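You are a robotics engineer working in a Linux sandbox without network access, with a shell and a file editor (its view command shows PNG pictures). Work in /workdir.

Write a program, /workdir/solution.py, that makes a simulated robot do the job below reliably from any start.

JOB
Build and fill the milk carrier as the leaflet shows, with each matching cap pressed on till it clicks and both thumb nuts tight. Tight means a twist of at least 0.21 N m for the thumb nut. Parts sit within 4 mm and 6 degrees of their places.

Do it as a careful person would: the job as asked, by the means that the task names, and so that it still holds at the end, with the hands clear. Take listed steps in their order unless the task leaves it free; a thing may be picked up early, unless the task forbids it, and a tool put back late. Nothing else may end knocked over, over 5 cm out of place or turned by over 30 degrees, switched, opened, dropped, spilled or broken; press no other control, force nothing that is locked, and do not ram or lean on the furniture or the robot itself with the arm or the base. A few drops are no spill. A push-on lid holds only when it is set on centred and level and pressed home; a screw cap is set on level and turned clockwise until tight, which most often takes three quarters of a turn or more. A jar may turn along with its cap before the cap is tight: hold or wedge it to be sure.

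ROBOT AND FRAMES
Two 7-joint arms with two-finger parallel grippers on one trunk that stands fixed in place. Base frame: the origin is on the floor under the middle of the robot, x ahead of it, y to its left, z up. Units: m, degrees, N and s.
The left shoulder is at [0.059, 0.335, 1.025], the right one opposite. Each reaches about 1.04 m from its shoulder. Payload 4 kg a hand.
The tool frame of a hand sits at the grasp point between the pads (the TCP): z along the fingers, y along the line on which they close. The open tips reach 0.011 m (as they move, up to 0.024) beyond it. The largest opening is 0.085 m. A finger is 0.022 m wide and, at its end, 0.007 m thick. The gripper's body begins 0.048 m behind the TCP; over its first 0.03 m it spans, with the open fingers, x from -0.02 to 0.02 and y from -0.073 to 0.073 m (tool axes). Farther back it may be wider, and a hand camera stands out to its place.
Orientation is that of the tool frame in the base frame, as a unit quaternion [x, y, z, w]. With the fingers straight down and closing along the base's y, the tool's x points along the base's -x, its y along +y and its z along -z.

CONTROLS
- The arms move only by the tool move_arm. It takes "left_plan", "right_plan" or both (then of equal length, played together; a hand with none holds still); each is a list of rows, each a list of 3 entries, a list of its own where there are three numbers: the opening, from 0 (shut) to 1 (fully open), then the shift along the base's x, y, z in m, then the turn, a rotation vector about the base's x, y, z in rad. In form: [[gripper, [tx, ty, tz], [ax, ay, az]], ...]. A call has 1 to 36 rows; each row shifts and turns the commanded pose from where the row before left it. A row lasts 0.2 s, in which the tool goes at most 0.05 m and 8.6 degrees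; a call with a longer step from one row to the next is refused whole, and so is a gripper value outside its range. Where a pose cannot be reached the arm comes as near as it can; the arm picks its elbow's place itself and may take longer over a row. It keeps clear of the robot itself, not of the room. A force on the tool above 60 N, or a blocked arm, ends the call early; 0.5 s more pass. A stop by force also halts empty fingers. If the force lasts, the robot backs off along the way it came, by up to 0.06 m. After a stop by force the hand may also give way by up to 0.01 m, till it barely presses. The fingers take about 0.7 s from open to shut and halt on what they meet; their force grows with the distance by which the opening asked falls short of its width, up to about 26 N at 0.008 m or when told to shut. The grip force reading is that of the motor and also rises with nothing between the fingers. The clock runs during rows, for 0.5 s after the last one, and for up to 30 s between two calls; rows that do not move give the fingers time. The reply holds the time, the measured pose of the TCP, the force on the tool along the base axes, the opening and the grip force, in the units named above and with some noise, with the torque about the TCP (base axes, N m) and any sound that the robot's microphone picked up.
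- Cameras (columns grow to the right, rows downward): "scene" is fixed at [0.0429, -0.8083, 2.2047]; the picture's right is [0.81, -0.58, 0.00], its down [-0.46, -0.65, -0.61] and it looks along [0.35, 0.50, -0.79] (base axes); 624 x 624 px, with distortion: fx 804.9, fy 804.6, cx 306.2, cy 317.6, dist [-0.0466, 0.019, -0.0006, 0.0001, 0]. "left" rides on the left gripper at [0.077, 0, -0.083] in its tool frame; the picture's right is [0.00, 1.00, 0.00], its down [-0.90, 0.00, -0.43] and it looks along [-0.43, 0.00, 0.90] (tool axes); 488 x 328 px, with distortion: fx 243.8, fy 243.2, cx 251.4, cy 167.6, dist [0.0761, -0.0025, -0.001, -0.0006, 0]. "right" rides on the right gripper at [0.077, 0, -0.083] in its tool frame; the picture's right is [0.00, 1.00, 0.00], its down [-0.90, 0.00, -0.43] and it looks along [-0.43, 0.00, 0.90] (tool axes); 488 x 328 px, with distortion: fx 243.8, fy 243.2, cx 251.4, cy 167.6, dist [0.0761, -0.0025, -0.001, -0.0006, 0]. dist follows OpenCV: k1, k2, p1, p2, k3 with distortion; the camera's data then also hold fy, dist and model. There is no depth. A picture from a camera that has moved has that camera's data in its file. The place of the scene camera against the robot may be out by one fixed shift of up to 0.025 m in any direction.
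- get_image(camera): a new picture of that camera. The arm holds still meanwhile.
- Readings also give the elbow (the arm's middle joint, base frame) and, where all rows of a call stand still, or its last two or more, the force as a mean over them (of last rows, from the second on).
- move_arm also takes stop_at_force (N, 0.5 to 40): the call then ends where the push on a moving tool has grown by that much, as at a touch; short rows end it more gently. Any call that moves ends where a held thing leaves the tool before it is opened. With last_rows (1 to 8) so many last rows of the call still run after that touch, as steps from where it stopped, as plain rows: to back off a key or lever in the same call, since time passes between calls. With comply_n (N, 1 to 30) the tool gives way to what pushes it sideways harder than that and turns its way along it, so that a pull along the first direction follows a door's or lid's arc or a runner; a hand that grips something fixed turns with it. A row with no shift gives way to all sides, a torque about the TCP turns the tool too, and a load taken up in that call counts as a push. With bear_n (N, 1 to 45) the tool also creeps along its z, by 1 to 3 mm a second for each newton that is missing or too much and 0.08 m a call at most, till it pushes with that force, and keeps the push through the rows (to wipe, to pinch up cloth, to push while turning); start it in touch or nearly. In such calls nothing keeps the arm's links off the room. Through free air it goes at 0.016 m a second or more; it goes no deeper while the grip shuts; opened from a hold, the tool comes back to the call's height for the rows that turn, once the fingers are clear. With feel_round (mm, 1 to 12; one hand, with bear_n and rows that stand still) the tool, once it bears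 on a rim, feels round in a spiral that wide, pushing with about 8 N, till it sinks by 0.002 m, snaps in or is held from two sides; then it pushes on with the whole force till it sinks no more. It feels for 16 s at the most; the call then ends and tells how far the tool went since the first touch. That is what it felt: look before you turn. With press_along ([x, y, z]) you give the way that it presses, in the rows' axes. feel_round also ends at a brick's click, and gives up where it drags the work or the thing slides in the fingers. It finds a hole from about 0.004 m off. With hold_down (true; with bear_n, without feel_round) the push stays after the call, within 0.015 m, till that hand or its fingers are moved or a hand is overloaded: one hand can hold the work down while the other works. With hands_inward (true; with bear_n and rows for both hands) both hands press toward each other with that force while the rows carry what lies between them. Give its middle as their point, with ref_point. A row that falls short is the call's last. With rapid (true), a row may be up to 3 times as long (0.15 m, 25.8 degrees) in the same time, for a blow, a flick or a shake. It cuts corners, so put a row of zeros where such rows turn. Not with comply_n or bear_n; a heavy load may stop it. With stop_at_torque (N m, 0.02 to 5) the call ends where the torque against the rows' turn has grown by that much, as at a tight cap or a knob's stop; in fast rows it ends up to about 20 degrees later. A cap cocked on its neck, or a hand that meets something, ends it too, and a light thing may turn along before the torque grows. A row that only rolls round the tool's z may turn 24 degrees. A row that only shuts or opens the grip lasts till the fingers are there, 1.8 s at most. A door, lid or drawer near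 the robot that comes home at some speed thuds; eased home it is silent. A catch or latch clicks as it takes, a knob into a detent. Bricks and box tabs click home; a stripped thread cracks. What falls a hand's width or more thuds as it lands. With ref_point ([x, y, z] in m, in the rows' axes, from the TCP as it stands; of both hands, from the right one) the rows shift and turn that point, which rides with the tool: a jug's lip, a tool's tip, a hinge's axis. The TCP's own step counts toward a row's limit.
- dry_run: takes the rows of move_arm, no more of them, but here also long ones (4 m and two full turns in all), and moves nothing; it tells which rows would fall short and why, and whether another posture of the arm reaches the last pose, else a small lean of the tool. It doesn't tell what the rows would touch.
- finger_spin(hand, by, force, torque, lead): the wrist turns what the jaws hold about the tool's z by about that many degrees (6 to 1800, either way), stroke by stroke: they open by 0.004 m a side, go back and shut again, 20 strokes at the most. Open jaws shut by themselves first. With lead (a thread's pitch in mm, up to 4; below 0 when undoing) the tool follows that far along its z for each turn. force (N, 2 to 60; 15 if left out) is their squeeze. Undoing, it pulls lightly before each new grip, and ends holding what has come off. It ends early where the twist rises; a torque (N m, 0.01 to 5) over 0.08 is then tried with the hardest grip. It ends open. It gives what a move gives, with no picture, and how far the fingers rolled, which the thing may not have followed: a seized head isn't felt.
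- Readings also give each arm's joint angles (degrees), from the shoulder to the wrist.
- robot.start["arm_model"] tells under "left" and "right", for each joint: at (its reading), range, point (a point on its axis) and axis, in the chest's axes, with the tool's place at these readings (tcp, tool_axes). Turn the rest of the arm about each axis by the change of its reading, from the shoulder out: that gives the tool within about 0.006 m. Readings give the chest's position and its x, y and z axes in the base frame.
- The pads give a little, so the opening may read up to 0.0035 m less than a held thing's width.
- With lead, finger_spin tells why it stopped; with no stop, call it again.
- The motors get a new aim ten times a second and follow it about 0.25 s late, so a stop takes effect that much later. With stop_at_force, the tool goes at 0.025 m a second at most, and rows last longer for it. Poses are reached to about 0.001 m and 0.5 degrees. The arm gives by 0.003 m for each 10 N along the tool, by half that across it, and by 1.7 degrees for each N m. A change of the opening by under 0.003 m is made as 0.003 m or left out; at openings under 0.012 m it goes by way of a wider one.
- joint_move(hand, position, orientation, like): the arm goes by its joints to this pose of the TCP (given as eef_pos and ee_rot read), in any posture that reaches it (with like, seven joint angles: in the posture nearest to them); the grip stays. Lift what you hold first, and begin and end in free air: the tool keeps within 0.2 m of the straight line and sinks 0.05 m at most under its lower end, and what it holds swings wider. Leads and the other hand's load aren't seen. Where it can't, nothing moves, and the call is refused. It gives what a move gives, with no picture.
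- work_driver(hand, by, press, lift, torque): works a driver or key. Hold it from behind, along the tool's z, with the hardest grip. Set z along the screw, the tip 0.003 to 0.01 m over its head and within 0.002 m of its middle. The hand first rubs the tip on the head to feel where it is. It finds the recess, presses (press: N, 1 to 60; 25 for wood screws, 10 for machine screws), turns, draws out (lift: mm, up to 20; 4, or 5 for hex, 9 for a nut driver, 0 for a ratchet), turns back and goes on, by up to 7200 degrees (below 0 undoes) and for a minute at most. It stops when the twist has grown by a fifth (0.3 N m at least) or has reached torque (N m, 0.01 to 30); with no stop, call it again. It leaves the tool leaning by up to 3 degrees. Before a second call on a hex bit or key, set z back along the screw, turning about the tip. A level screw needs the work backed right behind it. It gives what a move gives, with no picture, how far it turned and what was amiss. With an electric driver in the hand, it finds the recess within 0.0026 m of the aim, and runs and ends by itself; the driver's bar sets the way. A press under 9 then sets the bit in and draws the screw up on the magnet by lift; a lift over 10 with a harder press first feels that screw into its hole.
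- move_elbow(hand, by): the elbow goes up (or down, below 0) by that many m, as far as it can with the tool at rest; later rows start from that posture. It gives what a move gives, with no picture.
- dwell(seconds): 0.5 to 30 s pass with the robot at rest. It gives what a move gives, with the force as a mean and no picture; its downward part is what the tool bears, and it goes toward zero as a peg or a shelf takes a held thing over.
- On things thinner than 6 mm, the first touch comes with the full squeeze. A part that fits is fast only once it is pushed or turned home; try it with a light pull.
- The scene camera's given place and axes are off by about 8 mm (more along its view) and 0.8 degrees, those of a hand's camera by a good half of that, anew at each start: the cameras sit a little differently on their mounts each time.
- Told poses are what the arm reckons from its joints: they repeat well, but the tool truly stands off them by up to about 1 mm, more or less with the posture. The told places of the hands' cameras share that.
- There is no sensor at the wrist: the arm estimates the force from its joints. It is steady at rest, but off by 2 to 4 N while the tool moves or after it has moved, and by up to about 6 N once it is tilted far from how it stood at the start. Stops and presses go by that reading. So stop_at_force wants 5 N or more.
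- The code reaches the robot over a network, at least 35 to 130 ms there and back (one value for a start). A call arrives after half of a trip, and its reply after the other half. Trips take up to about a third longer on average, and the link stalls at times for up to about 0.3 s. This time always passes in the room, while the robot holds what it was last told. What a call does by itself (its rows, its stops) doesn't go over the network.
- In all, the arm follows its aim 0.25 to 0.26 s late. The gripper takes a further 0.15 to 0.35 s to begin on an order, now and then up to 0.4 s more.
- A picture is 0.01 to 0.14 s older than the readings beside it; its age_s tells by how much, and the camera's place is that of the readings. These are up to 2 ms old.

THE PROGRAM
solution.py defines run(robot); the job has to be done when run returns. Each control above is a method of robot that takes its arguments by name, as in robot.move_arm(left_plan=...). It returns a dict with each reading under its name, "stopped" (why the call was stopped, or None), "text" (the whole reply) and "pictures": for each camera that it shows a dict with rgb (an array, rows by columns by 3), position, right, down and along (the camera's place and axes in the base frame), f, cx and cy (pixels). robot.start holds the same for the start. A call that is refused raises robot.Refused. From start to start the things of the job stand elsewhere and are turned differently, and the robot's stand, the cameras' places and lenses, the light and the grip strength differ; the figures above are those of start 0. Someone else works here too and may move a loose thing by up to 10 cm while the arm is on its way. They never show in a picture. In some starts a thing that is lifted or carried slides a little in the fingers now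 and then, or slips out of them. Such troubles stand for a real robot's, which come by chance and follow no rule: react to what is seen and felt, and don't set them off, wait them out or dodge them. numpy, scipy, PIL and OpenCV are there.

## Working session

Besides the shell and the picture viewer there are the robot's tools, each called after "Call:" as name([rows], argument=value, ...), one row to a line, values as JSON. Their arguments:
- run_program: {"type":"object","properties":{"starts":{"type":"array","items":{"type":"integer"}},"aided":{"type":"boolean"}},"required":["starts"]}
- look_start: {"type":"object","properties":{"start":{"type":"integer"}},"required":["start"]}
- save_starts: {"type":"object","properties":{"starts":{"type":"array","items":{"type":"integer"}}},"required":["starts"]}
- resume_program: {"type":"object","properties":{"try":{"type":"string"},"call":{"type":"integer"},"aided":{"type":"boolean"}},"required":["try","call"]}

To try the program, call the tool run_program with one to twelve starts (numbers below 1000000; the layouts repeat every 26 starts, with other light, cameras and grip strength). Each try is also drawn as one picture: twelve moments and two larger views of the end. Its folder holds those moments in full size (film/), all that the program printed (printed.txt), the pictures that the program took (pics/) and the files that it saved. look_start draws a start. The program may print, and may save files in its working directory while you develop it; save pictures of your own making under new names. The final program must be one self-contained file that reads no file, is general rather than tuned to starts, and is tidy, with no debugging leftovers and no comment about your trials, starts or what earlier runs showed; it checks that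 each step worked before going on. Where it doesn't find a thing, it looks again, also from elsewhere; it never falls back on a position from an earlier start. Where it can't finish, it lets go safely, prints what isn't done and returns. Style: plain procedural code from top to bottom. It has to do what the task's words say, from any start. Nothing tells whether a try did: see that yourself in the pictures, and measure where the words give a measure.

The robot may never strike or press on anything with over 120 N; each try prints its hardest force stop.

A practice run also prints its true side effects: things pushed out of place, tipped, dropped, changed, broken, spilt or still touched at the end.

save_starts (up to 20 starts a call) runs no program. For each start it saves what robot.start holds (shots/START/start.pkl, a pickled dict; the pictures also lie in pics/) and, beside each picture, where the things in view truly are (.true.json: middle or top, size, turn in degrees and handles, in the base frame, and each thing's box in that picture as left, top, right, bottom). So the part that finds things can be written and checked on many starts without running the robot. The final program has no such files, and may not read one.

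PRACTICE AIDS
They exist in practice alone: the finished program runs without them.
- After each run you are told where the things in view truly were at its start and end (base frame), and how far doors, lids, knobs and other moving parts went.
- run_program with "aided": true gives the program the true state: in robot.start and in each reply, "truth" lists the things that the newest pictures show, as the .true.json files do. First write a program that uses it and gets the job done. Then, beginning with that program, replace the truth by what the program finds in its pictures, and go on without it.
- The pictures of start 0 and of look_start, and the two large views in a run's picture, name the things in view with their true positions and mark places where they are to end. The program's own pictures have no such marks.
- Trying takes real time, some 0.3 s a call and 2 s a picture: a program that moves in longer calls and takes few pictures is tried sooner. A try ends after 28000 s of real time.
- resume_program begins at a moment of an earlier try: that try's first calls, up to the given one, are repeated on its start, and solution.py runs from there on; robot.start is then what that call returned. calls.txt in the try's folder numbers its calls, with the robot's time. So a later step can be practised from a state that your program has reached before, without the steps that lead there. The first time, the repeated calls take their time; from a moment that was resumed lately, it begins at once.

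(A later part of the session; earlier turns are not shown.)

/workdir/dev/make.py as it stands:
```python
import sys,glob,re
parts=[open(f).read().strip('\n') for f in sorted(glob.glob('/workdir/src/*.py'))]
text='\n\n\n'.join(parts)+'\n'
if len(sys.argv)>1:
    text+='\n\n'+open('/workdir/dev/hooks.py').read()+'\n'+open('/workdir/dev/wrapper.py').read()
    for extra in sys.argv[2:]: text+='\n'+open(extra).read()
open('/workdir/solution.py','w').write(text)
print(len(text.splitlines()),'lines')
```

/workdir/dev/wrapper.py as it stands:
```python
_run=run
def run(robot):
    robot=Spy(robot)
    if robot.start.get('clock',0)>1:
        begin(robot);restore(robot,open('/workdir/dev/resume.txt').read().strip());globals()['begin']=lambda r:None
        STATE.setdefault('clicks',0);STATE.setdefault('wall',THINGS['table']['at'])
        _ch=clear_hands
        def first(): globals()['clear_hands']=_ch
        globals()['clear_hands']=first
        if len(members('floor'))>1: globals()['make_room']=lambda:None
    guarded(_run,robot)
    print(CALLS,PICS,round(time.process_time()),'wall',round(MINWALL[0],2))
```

```bash
cd /workdir && cat src/c_vision.py src/c_wvision2.py
```

```text
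# ---------------------------------------------------------------- seeing

def make_view(camera, picture):
    view = {"camera": camera, "image": picture["rgb"].astype(np.float32), "told": np.eye(4), "hand": NOTHING,
            "lens": (picture["f"], picture["fy"], picture["cx"], picture["cy"], *picture["dist"])}
    view["told"][:3] = np.column_stack([picture[key] for key in ("right", "down", "along", "position")])
    if camera in SIDES:
        view["tool"] = tool(camera)
        view["tool"][:3, :3] = view["told"][:3, :3] @ CAMERA_AXES.T
        view["told"][:3, 3] = placed(view["tool"], CAMERA_AT)
        view["hand"] = view["tool"] @ hand_boxes(float(np.clip(reading(camera, "opening"), 0, WIDEST)))[6:]
    return view


def snap(camera):
    view = make_view(camera, STATE["robot"].get_image(camera=camera)["pictures"][camera])
    if camera in SIDES and HANDS[camera]["holds"]:
        THINGS[HANDS[camera]["holds"]]["at"] = view["tool"] @ HANDS[camera]["grip"]
    return view


def moved(where, twist):
    """The frame shifted and turned in its own axes."""
    step = np.eye(4)
    step[:3, :3], step[:3, 3] = cv2.Rodrigues(np.array(twist[3:], float))[0], twist[:3]
    return where @ step


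def eye_of(view):
    return moved(view["told"], HANDS[view["camera"]]["mount"]) if view["camera"] in SIDES else view["told"]


def project(view, points, eye=None):
    """The pixels of points, and whether they lie in the picture."""
    eye = eye_of(view) if eye is None else eye
    local = (points - eye[:3, 3]) @ eye[:3, :3]
    fx, fy, cx, cy, k1, k2, p1, p2, k3 = view["lens"]
    x, y = local[..., 0] / np.maximum(local[..., 2], 0.005), local[..., 1] / np.maximum(local[..., 2], 0.005)
    r = np.minimum(x * x + y * y, 3.0)
    scale = 1 + r * (k1 + r * (k2 + r * k3))
    u = fx * (x * scale + 2 * p1 * x * y + p2 * (r + 2 * x * x)) + cx
    v = fy * (y * scale + 2 * p2 * x * y + p1 * (r + 2 * y * y)) + cy
    (rows, columns), rim = view["image"].shape[:2], view.get("rim", 3)
    return np.stack([u, v], -1), (local[..., 2] > 0.02) & (u > rim) & (u < columns - 1 - rim) & (v > rim) & (v < rows - 1 - rim)


def tints(view):
    logs = np.log(cv2.GaussianBlur(view["image"], (0, 0), 0.8) + 4)
    return np.dstack([logs[..., 0] - logs[..., 1], logs[..., 1] - logs[..., 2], logs[..., 1]])


def table_grey(views):
    """The most common nearly neutral tint of middling brightness."""
    samples = np.vstack([tints(view)[::3, ::3].reshape(-1, 3) for view in views])
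    samples = samples[(np.abs(samples - [0.02, 0.06, 4.65]) < [0.16, 0.16, 0.55]).all(1)]
    grey = np.median(samples, axis=0)
    for width in (0.08, 0.05, 0.04):
        grey = np.median(samples[(np.abs(samples - grey)[:, :2] < width).all(1)], axis=0)
    return grey


def colour_map(view):
    """For each pixel, one bit for each colour that it may have."""
    if "colours" not in view:
        tint = tints(view) - STATE.get(view["camera"] + " grey", table_grey([view]))
        view["colours"] = sum(2 ** bit * (cv2.inRange(tint, np.array(span[::2], float), np.array(span[1::2], float)) > 0)
                              for bit, span in enumerate(COLOURS.values()))
    return view["colours"]


def cover_map(view, names):
    """For each pixel, the height of the tallest known thing or finger that it shows."""
    cover = np.zeros(view["image"].shape[:2], np.float32)
    boxes = np.concatenate([boxes_of(names), view["hand"]])
    corners = (boxes[:, None, :3] @ np.array(list(itertools.product((-1, 1), (-1, 1), (-1, 1), (1,))))[..., None])[..., 0]
    pixels, tops = np.clip(project(view, corners)[0], -2000, 2000), corners[..., 2].max(1)
    for i in np.argsort(tops):
        cv2.fillConvexPoly(cover, cv2.convexHull(pixels[i].round().astype(np.int32)), float(tops[i]))
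    return cv2.dilate(cover, np.ones((5, 5), np.uint8))


def movables(but=()):
    return [name for name in THINGS if name not in ("table", "leaflet", *but)]


def probe(views, covers, samples, spots, is_round):
    """For a thing at each of the spots (x, y, z, yaw): in how many views each sample has its colour, and in how many it shows."""
    wanted = samples[:, 3].round().astype(int)
    hits, shown = np.zeros((2, len(spots), len(samples)))
    for view, cover in zip(views, covers):
        away = view["told"][:2, 3] - spots[:, :2]
        turn = np.exp(1j * (np.arctan2(away[:, 1:], away[:, :1]) if is_round else spots[:, 3:])) * (samples[:, 0] + 1j * samples[:, 1])
        points = spots[:, None, :3] + np.stack([turn.real, turn.imag, 0 * turn.real + samples[:, 2]], -1)
        pixels, inside = project(view, points)
        u, v = np.where(inside[..., None], pixels + 0.5, 0).astype(int).transpose(2, 0, 1)
        inside &= cover[v, u] < points[..., 2] + 0.001
        hits += inside & ((colour_map(view)[v, u] & np.abs(wanted) > 0) == (wanted > 0))
        shown += inside
    return hits, shown


def candidates(of_kind, views, middle, radius, step=0.005, yaws=None):
    """Frames within the radius at which the colours fit this kind of thing, best first, with their scores."""
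    model, covers = KINDS[of_kind], [cover_map(view, movables()) for view in views]
    samples, is_round = model["probes"], not model["symmetry"]
    if yaws is None:
        yaws = np.arange(0, model["symmetry"] or 0.1, min(1.5 * step / model["radius"], 20 * DEG))
    grid = np.mgrid[-radius:radius:step, -radius:radius:step].reshape(2, -1).T
    grid = grid[np.linalg.norm(grid, axis=1) < radius] + middle[:2]
    grid = np.column_stack([grid, np.full(len(grid), model["height"]), np.full(len(grid), yaws[len(yaws) // 2])])
    hits, shown = probe(views, covers, samples[:1], grid, is_round)
    grid = grid[(hits[:, 0] > 0.3 * shown[:, 0]) | (of_kind == "table")]
    spots, scores = [], []
    for yaw in yaws:
        spots.append(np.column_stack([grid[:, :3], np.full(len(grid), yaw)]))
        hits, shown = probe(views, covers, samples, spots[-1], is_round)
        scores.append(((hits + 0.1) / (shown + 0.2)) @ samples[:, 4])
    spots, scores = np.vstack(spots), np.concatenate(scores)
    while len(spots) and scores.max() > 0.55:
        best = np.argmax(scores)
        yield frame(*spots[best]), scores[best]
        keep = np.linalg.norm((spots - spots[best])[:, :2], axis=1) > 0.025
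        spots, scores = spots[keep], scores[keep]


def trace(view, name, span):
    """The points on a thing's edges that the view shows, their pixels and normals, and the contrast along each normal."""
    edges, where, eye = model_of(name)["edges"], THINGS[name]["at"], eye_of(view)
    points = placed(where, edges[:, :3])
    along, first, second = (edges[:, 3:12].reshape(-1, 3, 3) @ where[:3, :3].T).transpose(1, 0, 2)
    sight = eye[:3, 3] - points
    distance = np.linalg.norm(sight, axis=1)
    widths = np.column_stack([(first * sight).sum(1), (second * sight).sum(1)]) * edges[:, 12:] * view["lens"][0] / distance[:, None] ** 2
    outline = widths[:, 0] * widths[:, 1] < 0
    crease = (widths.min(1) > 2) & ((first * second).sum(1) < 0.87)
    pixels, inside = project(view, points)
    tangent = project(view, points + 0.001 * along)[0] - pixels
    keep = np.flatnonzero(inside & (outline | crease) & (np.linalg.norm(tangent, axis=1) > 0.3e-3 * view["lens"][0] / distance))
    if len(keep):
        keep = keep[~hidden(eye[:3, 3], points[keep], np.concatenate([boxes_of(movables([name])), view["hand"]]))]
    if len(keep):
        keep = keep[~hidden(eye[:3, 3], points[keep], boxes_of([name]), 0.006)]
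    if not len(keep):
        return None
    pixels, tangent = pixels[keep], unit(tangent[keep])
    normal = tangent[:, ::-1] * [-1, 1]
    half = int(4 * (np.clip(1.5 * span * view["lens"][0] / distance[keep].min(), 0, 45) + 4))
    line = pixels[:, None] + normal[:, None] * (np.arange(-half - 3, half + 4) / 4)[:, None]
    profile = sum(cv2.remap(view["image"], *(line + k * tangent[:, None]).astype(np.float32).transpose(2, 0, 1), cv2.INTER_CUBIC,
                            borderMode=cv2.BORDER_REPLICATE) for k in (-1, 0, 1)) / 3
    contrast = np.linalg.norm(profile[:, 6:] - profile[:, :-6], axis=2)
    level = cv2.blur(profile.mean(2), (25, 1))[:, 3:-3]
    return {"view": view, "points": edges[keep, :3], "pixels": pixels, "normal": normal, "contrast": contrast / (level + 30)}


def trace_all(views, name, span):
    """The traces of a thing and of the boards that it carries, with their points in its own frame."""
    traces = []
    for view, part in itertools.product(views, members(name)):
        seen = trace(view, part, span) if part == name or THINGS[part]["kind"] not in LOOSE else None
        if seen:
            traces.append(dict(seen, points=placed(np.linalg.inv(THINGS[name]["at"]) @ THINGS[part]["at"], seen["points"])))
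    return traces


def shifts(seen, where, eye=None):
    """How far along their normals the traced points lie, in pixels, with the thing at another frame."""
    return ((project(seen["view"], placed(where, seen["points"]), eye)[0] - seen["pixels"]) * seen["normal"]).sum(1)


def peaks(seen, near, width):
    """The place of the best edge within `width` pixels of `near` on each normal, and its weight."""
    contrast = seen["contrast"]
    half, rows = contrast.shape[1] // 2, np.arange(len(contrast))
    away = (np.arange(-half + 1, half) / 4 - near[:, None]) / width
    top = (contrast[:, 1:-1] >= contrast[:, 2:]) & (contrast[:, 1:-1] > contrast[:, :-2]) & (np.abs(away) < 1)
    merit = top * contrast[:, 1:-1] * (1 - 0.7 * away ** 2)
    index = np.argmax(merit, axis=1) + 1
    before, peak, after = contrast[rows, index - 1], contrast[rows, index], contrast[rows, index + 1]
    place = (index - half + 0.5 * (before - after) / np.minimum(before - 2 * peak + after, -1e-9)) / 4
    weight = (merit.max(1) > 0) * np.clip((peak - 0.04) / 0.15, 0, 1)
    return np.where(weight > 0, place, near), weight


def edge_strength(view, pixels, normals):
    """How well pixels lie on edges that run across these normals: near 1 on clear edges and 0 off them."""
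    if "tensor" not in view:
        image = cv2.GaussianBlur(cv2.resize(view["image"], None, fx=3, fy=3, interpolation=cv2.INTER_CUBIC), (0, 0), 2)
        dy, dx = np.gradient(image, 1 / 3, axis=(0, 1))
        tensor = np.dstack([(dx * dx).sum(2), 2 * (dx * dy).sum(2), (dy * dy).sum(2)])
        usual = cv2.GaussianBlur(tensor[..., 0] + tensor[..., 2], (0, 0), 8) + (0.02 * (image.mean(2) + 30)) ** 2
        view["tensor"] = tensor / (2.5 * usual[..., None])
    u, v = np.moveaxis((3 * pixels + 1.5).astype(int), -1, 0)
    return np.minimum((view["tensor"][v, u] * (normals[..., [0, 0, 1]] * normals[..., [0, 1, 1]])).sum(-1), 1.2)


def edge_match(view, frames, points, normals, weights):
    """For each frame, the weighted mean edge strength at a thing's points."""
    pixels, inside = project(view, points @ frames[:, :3, :3].transpose(0, 2, 1) + frames[:, None, :3, 3])
    return (inside * edge_strength(view, pixels * inside[..., None], normals)) @ weights / np.maximum(inside @ weights, 0.7 * weights.sum())


def on_table(name):
    """The ways in which a thing can move on the table, each scaled to move its edges by about one unit."""
    model, axes = model_of(name), THINGS[name]["at"][:3, :3]
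    ways = np.kron(np.diag([1, 1 / model["radius"]]), axes)
    return ways[[0, 1, 5] if model["symmetry"] or abs(axes[2, 2]) < 0.95 else [0, 1]]


def align(name, views, span, ways=None, stiffness=None):
    """Move a thing's model onto its edges in the views, by up to `span` in each of the ways.

    Returns the share of its edge points that lie on edges and the uncertainty of each way.
    """
    ways = on_table(name) if ways is None else ways
    stiffness = np.full(len(ways), 0.3 / span) if stiffness is None else stiffness
    start, total = THINGS[name]["at"], np.zeros(len(ways))
    for coarse in (True, False):
        traces = trace_all(views, name, span if coarse else 0.001)
        if not traces:
            return 0.0, np.full(len(ways), span)
        slopes = [np.column_stack([shifts(seen, moved(start, (total + 1e-4 * way) @ ways)) for way in np.eye(len(ways))]) / 1e-4 for seen in traces]
        slope, step = np.vstack(slopes), np.zeros(len(ways))
        if coarse:
            count = min(len(ways), 3)
            steps = int(np.clip(span * np.percentile(np.abs(slope[:, :count]).max(1), 80), 2, 11 if count == 3 else 30))
            grid = np.array(list(itertools.product(np.linspace(-span, span, 2 * steps + 1), repeat=count)), np.float32)
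            merit = np.zeros(len(grid))
            for seen, part in zip(traces, slopes):
                few = slice(None, None, 1 + len(slope) // 500)
                contrast = np.tanh(seen["contrast"][few] / 0.25)
                index = np.clip(4 * grid @ part[few, :count].T.astype(np.float32) + contrast.shape[1] / 2, 0, contrast.shape[1] - 1)
                merit += contrast[np.arange(len(contrast)), index.astype(int)].sum(1)
            step[:count] = grid[np.argmax(merit * (1 - 0.03 * (grid ** 2).sum(1) / span ** 2))]
        for width in (2.5, 2.0) if coarse else (1.5, 1.5):
            place, weight = np.hstack([peaks(seen, part @ step, width) for seen, part in zip(traces, slopes)])
            for _ in range(4):
                trust = weight / (1 + ((place - slope @ step) / (0.3 * width)) ** 2)
                normal = slope.T @ (slope * trust[:, None]) + np.diag(stiffness ** 2)
                step = np.linalg.solve(normal, slope.T @ (trust * place) - stiffness ** 2 * total)
        total = total + step
        set_frame(name, moved(start, total @ ways))
    share = np.mean((weight > 0.3) * (np.abs(place - slope @ step) < 0.8)) * min(1, len(place) / 12)
    return share, 0.5 * np.sqrt(np.diag(np.linalg.inv(normal)))


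def search(of_kind, count, views, middle, radius, span=0.006, least=1.15, **grid):
    """The frames of up to `count` new things of a kind within the radius, whose colours and edges both fit."""
    tried = []
    for where, score in itertools.islice(candidates(of_kind, views, middle, radius, **grid), 2 * count + 4):
        add_thing("trial", of_kind, where)
        share = align("trial", views, span)[0]
        tried.append((score + share, THINGS.pop("trial")["at"]))
    taken, found = boxes_of(movables() if of_kind in LOOSE else []), []
    for merit, where in sorted(tried, key=lambda trial: -trial[0]):
        boxes = where @ KINDS[of_kind]["boxes"]
        if merit > least and len(found) < count and gaps(boxes[None], taken)[0] > -0.006:
            found.append(where)
            taken = np.concatenate([taken, boxes])
    return found


def search_edges(name, views, radius, turn):
    """Look for a known thing around its last place by its edges alone. Returns whether it was found."""
    start, tried = THINGS[name]["at"], []
    grid = np.mgrid[-radius:radius:0.002, -radius:radius:0.002].reshape(2, -1).T
    grid = np.array([frame(x, y) for x, y in grid if np.hypot(x, y) < radius])
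    traces = trace_all(views, name, 0.001)
< truncated lines 270-334 >
...---------------------------------------------------------- finding a thing however it lies

OUTLOOKS = unit(DICE.normal(size=(400, 3)))


def rays_of(view, pixels):
    fx, fy, cx, cy, *lens = view["lens"]
    flat = cv2.undistortPoints(np.reshape(pixels, (-1, 1, 2)).astype(float), np.array([[fx, 0, cx], [0, fy, cy], [0, 0, 1]]), np.array(lens))
    return unit(np.dstack([flat, np.ones((len(flat), 1))]) @ eye_of(view)[:3, :3].T).reshape(*np.shape(pixels)[:-1], 3)


def with_depths(view, boxes):
    """The view with each pixel's distance to the nearest of these boxes or of the fingers."""
    eye, rays = eye_of(view)[:3, 3], rays_of(view, np.indices(view["image"].shape[1::-1]).T[::2, ::2])
    depths = np.full(rays.shape[:2], 9.0)
    for inverse in np.linalg.inv(np.concatenate([boxes, view["hand"]])):
        start, step = placed(inverse, eye), rays @ inverse[:3, :3].T + 1e-12
        near, far = ((-np.sign(step) - start) / step).max(2), ((np.sign(step) - start) / step).min(2)
        depths = np.where((0 < near) & (near < far), np.minimum(depths, near), depths)
    return dict(view, depths=cv2.erode(depths, np.ones((2, 2))))


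def in_sight(view, points):
    """The pixels of points, and whether they lie in the picture with nothing known in front of them."""
    pixels, inside = project(view, points)
    pixels = np.where(inside[..., None], pixels, 0)
    u, v = np.moveaxis((pixels / 2).astype(int), -1, 0)
    return pixels, inside & (np.linalg.norm(points - eye_of(view)[:3, 3], axis=-1) < view["depths"][v, u] + 0.005)


def on_edges(view, points, along):
    """How well points lie on edges of the picture that run along their directions, and whether they are in sight."""
    pixels, seen = in_sight(view, points)
    tangent = unit(project(view, points + 0.001 * along)[0] - pixels)
    return edge_strength(view, pixels, tangent[..., ::-1] * [-1, 1]), seen


def has_colour(view, points, tint):
    pixels, seen = in_sight(view, points)
    u, v = np.moveaxis((pixels + 0.5).astype(int), -1, 0)
    return seen & ((colour_map(view)[v, u] & abs(tint) > 0) == (tint > 0)), seen


def lines_in(view):
    """The rays to the two ends of each straight edge in a picture, other than those of the fingers."""
    large = cv2.resize(view["image"], None, fx=2, fy=2, interpolation=cv2.INTER_CUBIC)
    found = [cv2.createLineSegmentDetector().detect(np.clip(16 * np.sqrt(np.abs(large[..., k])), 0, 255).astype(np.uint8))[0] for k in (0, 2)]
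    ends = np.concatenate([np.zeros((0, 2, 2))] + [lines.reshape(-1, 2, 2) for lines in found if lines is not None]) / 2 - 0.25
    u, v = (ends.mean(1) / 2).astype(int).T
    return rays_of(view, ends[(np.linalg.norm(ends[:, 0] - ends[:, 1], axis=1) > 10) & (view["depths"][v, u] > 0.135)])


def spans(rays, sights):
    """Whether each sight runs between the two rays that go with it."""
    return (sights[..., None, :] * rays).sum(-1).min(-1) > (rays[..., 0, :] * rays[..., 1, :]).sum(-1)


def stray_edges(views, middle, radius, known):
    """The straight edges in space that several views show around a place and that lie on nothing known, best first.

    Any two lines from two views may make an edge; the best edges use up the lines that show them.
    """
    lines = [lines_in(view) for view in views]
    rays, eyes = np.concatenate(lines), np.repeat([eye_of(view)[:3, 3] for view in views], list(map(len, lines)), axis=0)
    planes, pairs, ends = unit(np.cross(rays[:, 0], rays[:, 1])), [], []
    for i in range(len(rays)):
        reaches = (planes * (eyes - eyes[i])).sum(1)[:, None] / (planes @ rays[i].T + 1e-12)
        edges = eyes[i] + reaches[..., None] * rays[i]
        good = (np.abs(planes @ planes[i]) < 0.985) & (reaches.min(1) > 0.05) & spans(rays, unit(edges.mean(1) - eyes))
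        good &= (np.linalg.norm(edges - middle, axis=2).max(1) < radius + 0.1) & (edges[..., 2].min(1) > TABLE - 0.004)
        pairs += [(i, j) for j in np.flatnonzero(good)]
        ends.extend(edges[good])
    pairs, ends = np.reshape(pairs, (-1, 2)).astype(int), np.reshape(ends, (-1, 2, 3))
    steps = ends[:, 1:] - ends[:, :1]
    points = ends[:, :1] + np.linspace(0.05, 0.95, 9)[:, None] * steps
    looks = (on_edges(view, points, unit(steps)) for view in views)
    merit = (sum(((match - 0.3) * seen).mean(1) for match, seen in looks) - 0.8) * np.linalg.norm(steps[:, 0], axis=1) ** 0.5
    order, kept = np.argsort(-merit)[:np.sum(merit > 0)], []
    while len(order) and len(kept) < 40:
        sights = unit(ends[order[0]] - eyes[:, None])
        in_plane = np.abs(rays @ unit(np.cross(sights[:, 0], sights[:, 1]))[..., None]).max((1, 2)) < 0.005
        used = in_plane & spans(sights, unit(rays.sum(1)))
        if np.median(clear_of(points[order[0]], known)) > 0.003:
            kept.append(ends[order[0]])
        order = order[1:][~used[pairs[order[1:]]].any(1)]
    return kept


def frames_on_edges(model, edges):
    """Frames that put a thing's edge on one of these, and a face next to it through another one, or else level or upright."""
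    rows, found = model["edges"], [NOTHING]
    own = np.tile(np.eye(4), (4, len(rows), 1, 1))
    for k, (sign, face) in enumerate(itertools.product((-1, 1), (6, 9))):
        along, normal = sign * rows[:, 3:6], rows[:, face:face + 3]
        own[k, :, :3] = np.stack([along, np.cross(normal, along), normal, rows[:, :3]], -1)
    own = own.reshape(-1, 4, 4)
    beside = [(edge, edge + 0.013 * unit(np.cross(edge[1] - edge[0], [0, 0, s]))) for edge in edges[:8] for s in (-1, 1)]
    for first, second in [*itertools.permutations(edges, 2), *beside, *((edge, edge - [0, 0, 0.013]) for edge in edges[:8])]:
        along, between_them = unit(first[1] - first[0]), second - first.mean(0)
        normal = np.cross(along, between_them)
        normal = normal[np.argmax(np.linalg.norm(normal, axis=1))]
        if np.linalg.norm(normal) > 0.012 and np.abs(between_them @ unit(normal)).max() < 0.004:
            for normal in (unit(normal), -unit(normal)):
                pair = np.eye(4)
                pair[:3] = np.column_stack([along, np.cross(normal, along), normal, first.mean(0)])
                ends = own[:, :3] @ np.linalg.inv(pair) @ np.vstack([np.vstack([first, second]).T, np.ones(4)])
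                fits = ((ends > rows[:, :3].min(0)[:, None] - 0.003) & (ends < rows[:, :3].max(0)[:, None] + 0.003)).all((1, 2))
                found.append(pair @ np.linalg.inv(own[fits]) if normal[2] > -0.3 else NOTHING)
    return np.concatenate(found)


def dyes_of(name):
    return [(colours(THINGS[name]["paint"]) if tint == PAINT else tint, np.array(points)) for tint, points in DYES[THINGS[name]["kind"]]]


def heart_of(name):
    return frame(*dyes_of(name)[0][1].mean(0))


def coloured_points(name, views, middle, radius, step):
    """The points over the table around a place, outside all known things, that have a thing's colour in the views."""
    points = np.mgrid[-radius:radius:step, -radius:radius:step, 0.006:0.22:step].reshape(3, -1).T + [*middle[:2], TABLE]
    points = points[(placed(np.linalg.inv(THINGS["table"]["at"]), points)[:, :2] * [1, -1]).min(1) > -0.01]
    hits, shown = np.sum([has_colour(view, points, dyes_of(name)[0][0]) for view in views], axis=0)
    points = points[(hits > 1) & (hits > 0.6 * shown)]
    return points[clear_of(points, boxes_but(name)) > 0.001]


def coloured_patches(name, views, middle):
    """Up to three places on the table at which the views show a thing's colour on something unknown, the nearest ones first."""
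    points = coloured_points(name, [with_depths(view, boxes_but(name)) for view in views], middle, 0.7, 0.008)
    points, places = points[points[:, 2] < TABLE + 0.05], []
    counts = cKDTree(points).query_ball_point(points, 0.016, return_length=True)
    merit = np.minimum(counts, 12) / (0.3 + np.linalg.norm(points - middle, axis=1))
    for point in points[np.argsort(-merit)]:
        if len(places) < 3 and all(np.linalg.norm(point - place) > 0.09 for place in places):
            places.append(point)
    return places


def frames_on_colour(name, points):
    """Frames, turned at random, that put a thing's coloured skin at some of the points."""
    if not len(points):
        return NOTHING
    frames = random_frames(DICE.choice(points, 20000))
    frames[:, :3, 3:] -= frames[:, :3, :3] @ DICE.choice(dyes_of(name)[0][1], len(frames))[..., None]
    return frames


def levelled(name, frames, ups):
    """The frames turned about the thing's heart, so that these directions in it point up."""
    axes = np.cross(unit(ups), frames[:, 2, :3])
    turn = np.tile(np.eye(4), (len(frames), 1, 1))
    turn[:, :3, :3] = Rotation.from_rotvec(unit(axes) * np.arcsin(np.linalg.norm(axes, axis=1, keepdims=True))).as_matrix()
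    return frames @ heart_of(name) @ turn @ np.linalg.inv(heart_of(name))


def laid_down(name, frames):
    """The frames with the thing turned onto its nearest face and set on the table."""
    ups = frames[:, 2, :3]
    frames = levelled(name, frames, ups * (np.abs(ups) == np.abs(ups).max(1, keepdims=True)))
    frames[:, 2, 3] += TABLE - lowest_of(frames[:, None] @ model_of(name)["boxes"])
    return frames


def marks_of(name, count):
    """So many of a thing's edge points and its coloured points, each set with a table of the outlooks from which the thing doesn't hide them."""
    def exposed(points):
        return np.array([~hidden(eye, points, model["boxes"], 0.005) for eye in 0.3 * OUTLOOKS + heart_of(name)[:3, 3]])

    model = model_of(name)
    rows = model["edges"][np.linspace(0, len(model["edges"]) - 1, min(count, len(model["edges"]))).astype(int)]
    return rows, exposed(rows[:, :3]), [(tint, points, exposed(points)) for tint, points in dyes_of(name)]


def likeness(name, views, frames, marks):
    """For each frame, by how much the edges and colours that the views show of the thing outweigh those that are missing."""
    rows, exposed, dyes = marks
    axes, merit = frames[:, :3, :3].transpose(0, 2, 1), np.zeros(len(frames))
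    points, along, first, second = (rows[:, k:k + 3] @ axes for k in (0, 3, 6, 9))
    points += frames[:, None, :3, 3]
    for view in views:
        eye = eye_of(view)[:3, 3]
        outlook = np.argmax((axes @ (eye - (frames @ heart_of(name))[:, :3, 3])[..., None])[..., 0] @ OUTLOOKS.T, axis=1)
        first_shows, second_shows = (first * (eye - points)).sum(2) > 0, (second * (eye - points)).sum(2) > 0
        shows = np.where((rows[:, 6:9] * rows[:, 9:12]).sum(1) < 0.87, first_shows | second_shows, first_shows ^ second_shows)
        match, seen = on_edges(view, points, along)
        merit += ((match - 0.25) * (shows & seen & exposed[outlook])).mean(1)
        for tint, dyed, bare in dyes:
            hits, seen = has_colour(view, dyed @ axes + frames[:, None, :3, 3], tint)
            merit += 0.4 * ((hits - 0.8 * seen) * bare[outlook]).mean(1)
    return merit / len(views)


def unrest(name, frames):
    """By how much a thing at each frame would hang in the air, or else be inside another one without having fallen into its place.

    It may have pushed other loose things aside.
    """
    boxes = frames[:, None] @ model_of(name)["boxes"]
    steps = np.linalg.inv(THINGS[name]["at"]) @ frames
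    fallen = (np.linalg.norm(steps[:, :2, 3], axis=1) < 0.005) & (steps[:, 2, 2] > 0.99)
    yielding = [each for each in loose_things() if model_of(each) is not model_of(name)]
    inside = np.min([gaps(boxes, boxes_but(name, "rack", "floor", *yielding)), gaps(boxes, boxes_of(["rack", "floor"])) + 0.015,
                     np.maximum(gaps(boxes, boxes_of(yielding)), -0.004)], axis=0)
    return np.maximum(gaps(boxes, boxes_but(name)), -inside * ~fallen)


def likeliest(name, views, frames):
    """The likeliest frame for a thing, bred from these by keeping the best ones, flipping them and stirring them."""
    points = model_of(name)["edges"][:, :3]
    heart, size, few, many = heart_of(name), np.ptp(points, axis=0).max() / 2, marks_of(name, 50), marks_of(name, 250)
    flips = np.array([frame(), frame(tilt=(np.pi, 0)), frame(tilt=(0, np.pi)), frame(yaw=np.pi), frame(tilt=(np.pi / 2, 0))])
    for spread in (0.004, 0.003, 0.002, 0.0015, 0.001, 0.001, 0.0007, 0.0005, 0):
        merit = np.concatenate([likeness(name, views, some, few if len(frames) > 10000 else many) for some in np.array_split(frames, 1 + len(frames) // 1000)])
        best = np.argsort(-merit)[:1500]
        frames, merit = frames[best], merit[best] - 12 * np.maximum(unrest(name, frames[best]) - 0.002 - spread, 0)
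        if not spread:
            return frames[np.argmax(merit)], merit.max()
        order = np.argsort(-merit)
        cells = np.round(((frames[order] @ heart)[:, :3] * [size * bool(model_of(name)["symmetry"]), 0, size, 1]).reshape(-1, 12) / 0.004)
        frames = frames[order[np.sort(np.unique(cells, axis=0, return_index=True)[1])][:int(20 + 30000 * spread)]]
        stirs = np.tile(np.eye(4), (len(frames), 24, 1, 1))
        stirs[..., :3, :3] = Rotation.from_rotvec(DICE.normal(size=(len(frames) * 24, 3)) * spread / size).as_matrix().reshape(-1, 24, 3, 3)
        stirs[..., :3, 3] = DICE.normal(size=(len(frames), 24, 3)) * spread / 2
        stirs[:, :len(flips)] = flips
        frames = (frames[:, None] @ heart @ stirs @ np.linalg.inv(heart)).reshape(-1, 4, 4)


def settle(name, views):
    """Fit a thing to its edges every way, and lay it level where it very nearly is."""
    model = model_of(name)
    size = np.ptp(model["edges"][:, :3], axis=0).max() / 2
    align(name, views, 0.001, np.diag([1, 1, 1, 1 / size, 1 / size, 1 / size])[:6 if model["symmetry"] else 5])
    where = THINGS[name]["at"][None]
    THINGS[name]["at"] = levelled(name, where, where[:, 2, :3] * (np.abs(where[:, 2, :3]) > 0.04 + 0.002 / size))[0]
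    height = lowest_of(boxes_of([name])) - TABLE
    if height < 0.003:
        THINGS[name]["at"] = frame(z=-height) @ THINGS[name]["at"]
    if THINGS[name]["kind"] == "bar" and THINGS[name]["at"][2, 2] < 0:
        THINGS[name]["at"] = THINGS[name]["at"] @ frame(z=0.016, tilt=(np.pi, 0))
    align(name, views, 0.001)


def examine(name, views, middle, radius):
    """Look for a part around a place, however it lies. Returns whether the views show it."""
    known = boxes_but(name)
    views = [with_depths(view, known) for view in views]
    frames = np.array([frame(z=-depth) @ THINGS[name]["at"] for depth in np.arange(0, 0.2, 0.002)])
    if model_of(name)["symmetry"]:
        frames = np.concatenate([frames, frames_on_edges(model_of(name), stray_edges(views, middle, radius, known))])
    if THINGS[name]["kind"] in ("block", "bottle", "cap", "nut"):
        frames = np.concatenate([frames, frames_on_colour(name, coloured_points(name, views, middle, radius, 0.005))])
    where, merit = likeliest(name, views, np.concatenate([frames, laid_down(name, frames)]))
    if merit > 0.08:
        THINGS[name].update(at=where, on=None)
        settle(name, views)
    return merit > 0.08
```

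```bash
cd /workdir && python3 dev/make.py dev && cp -r src bak/src_034
```

```text
2648 lines
```

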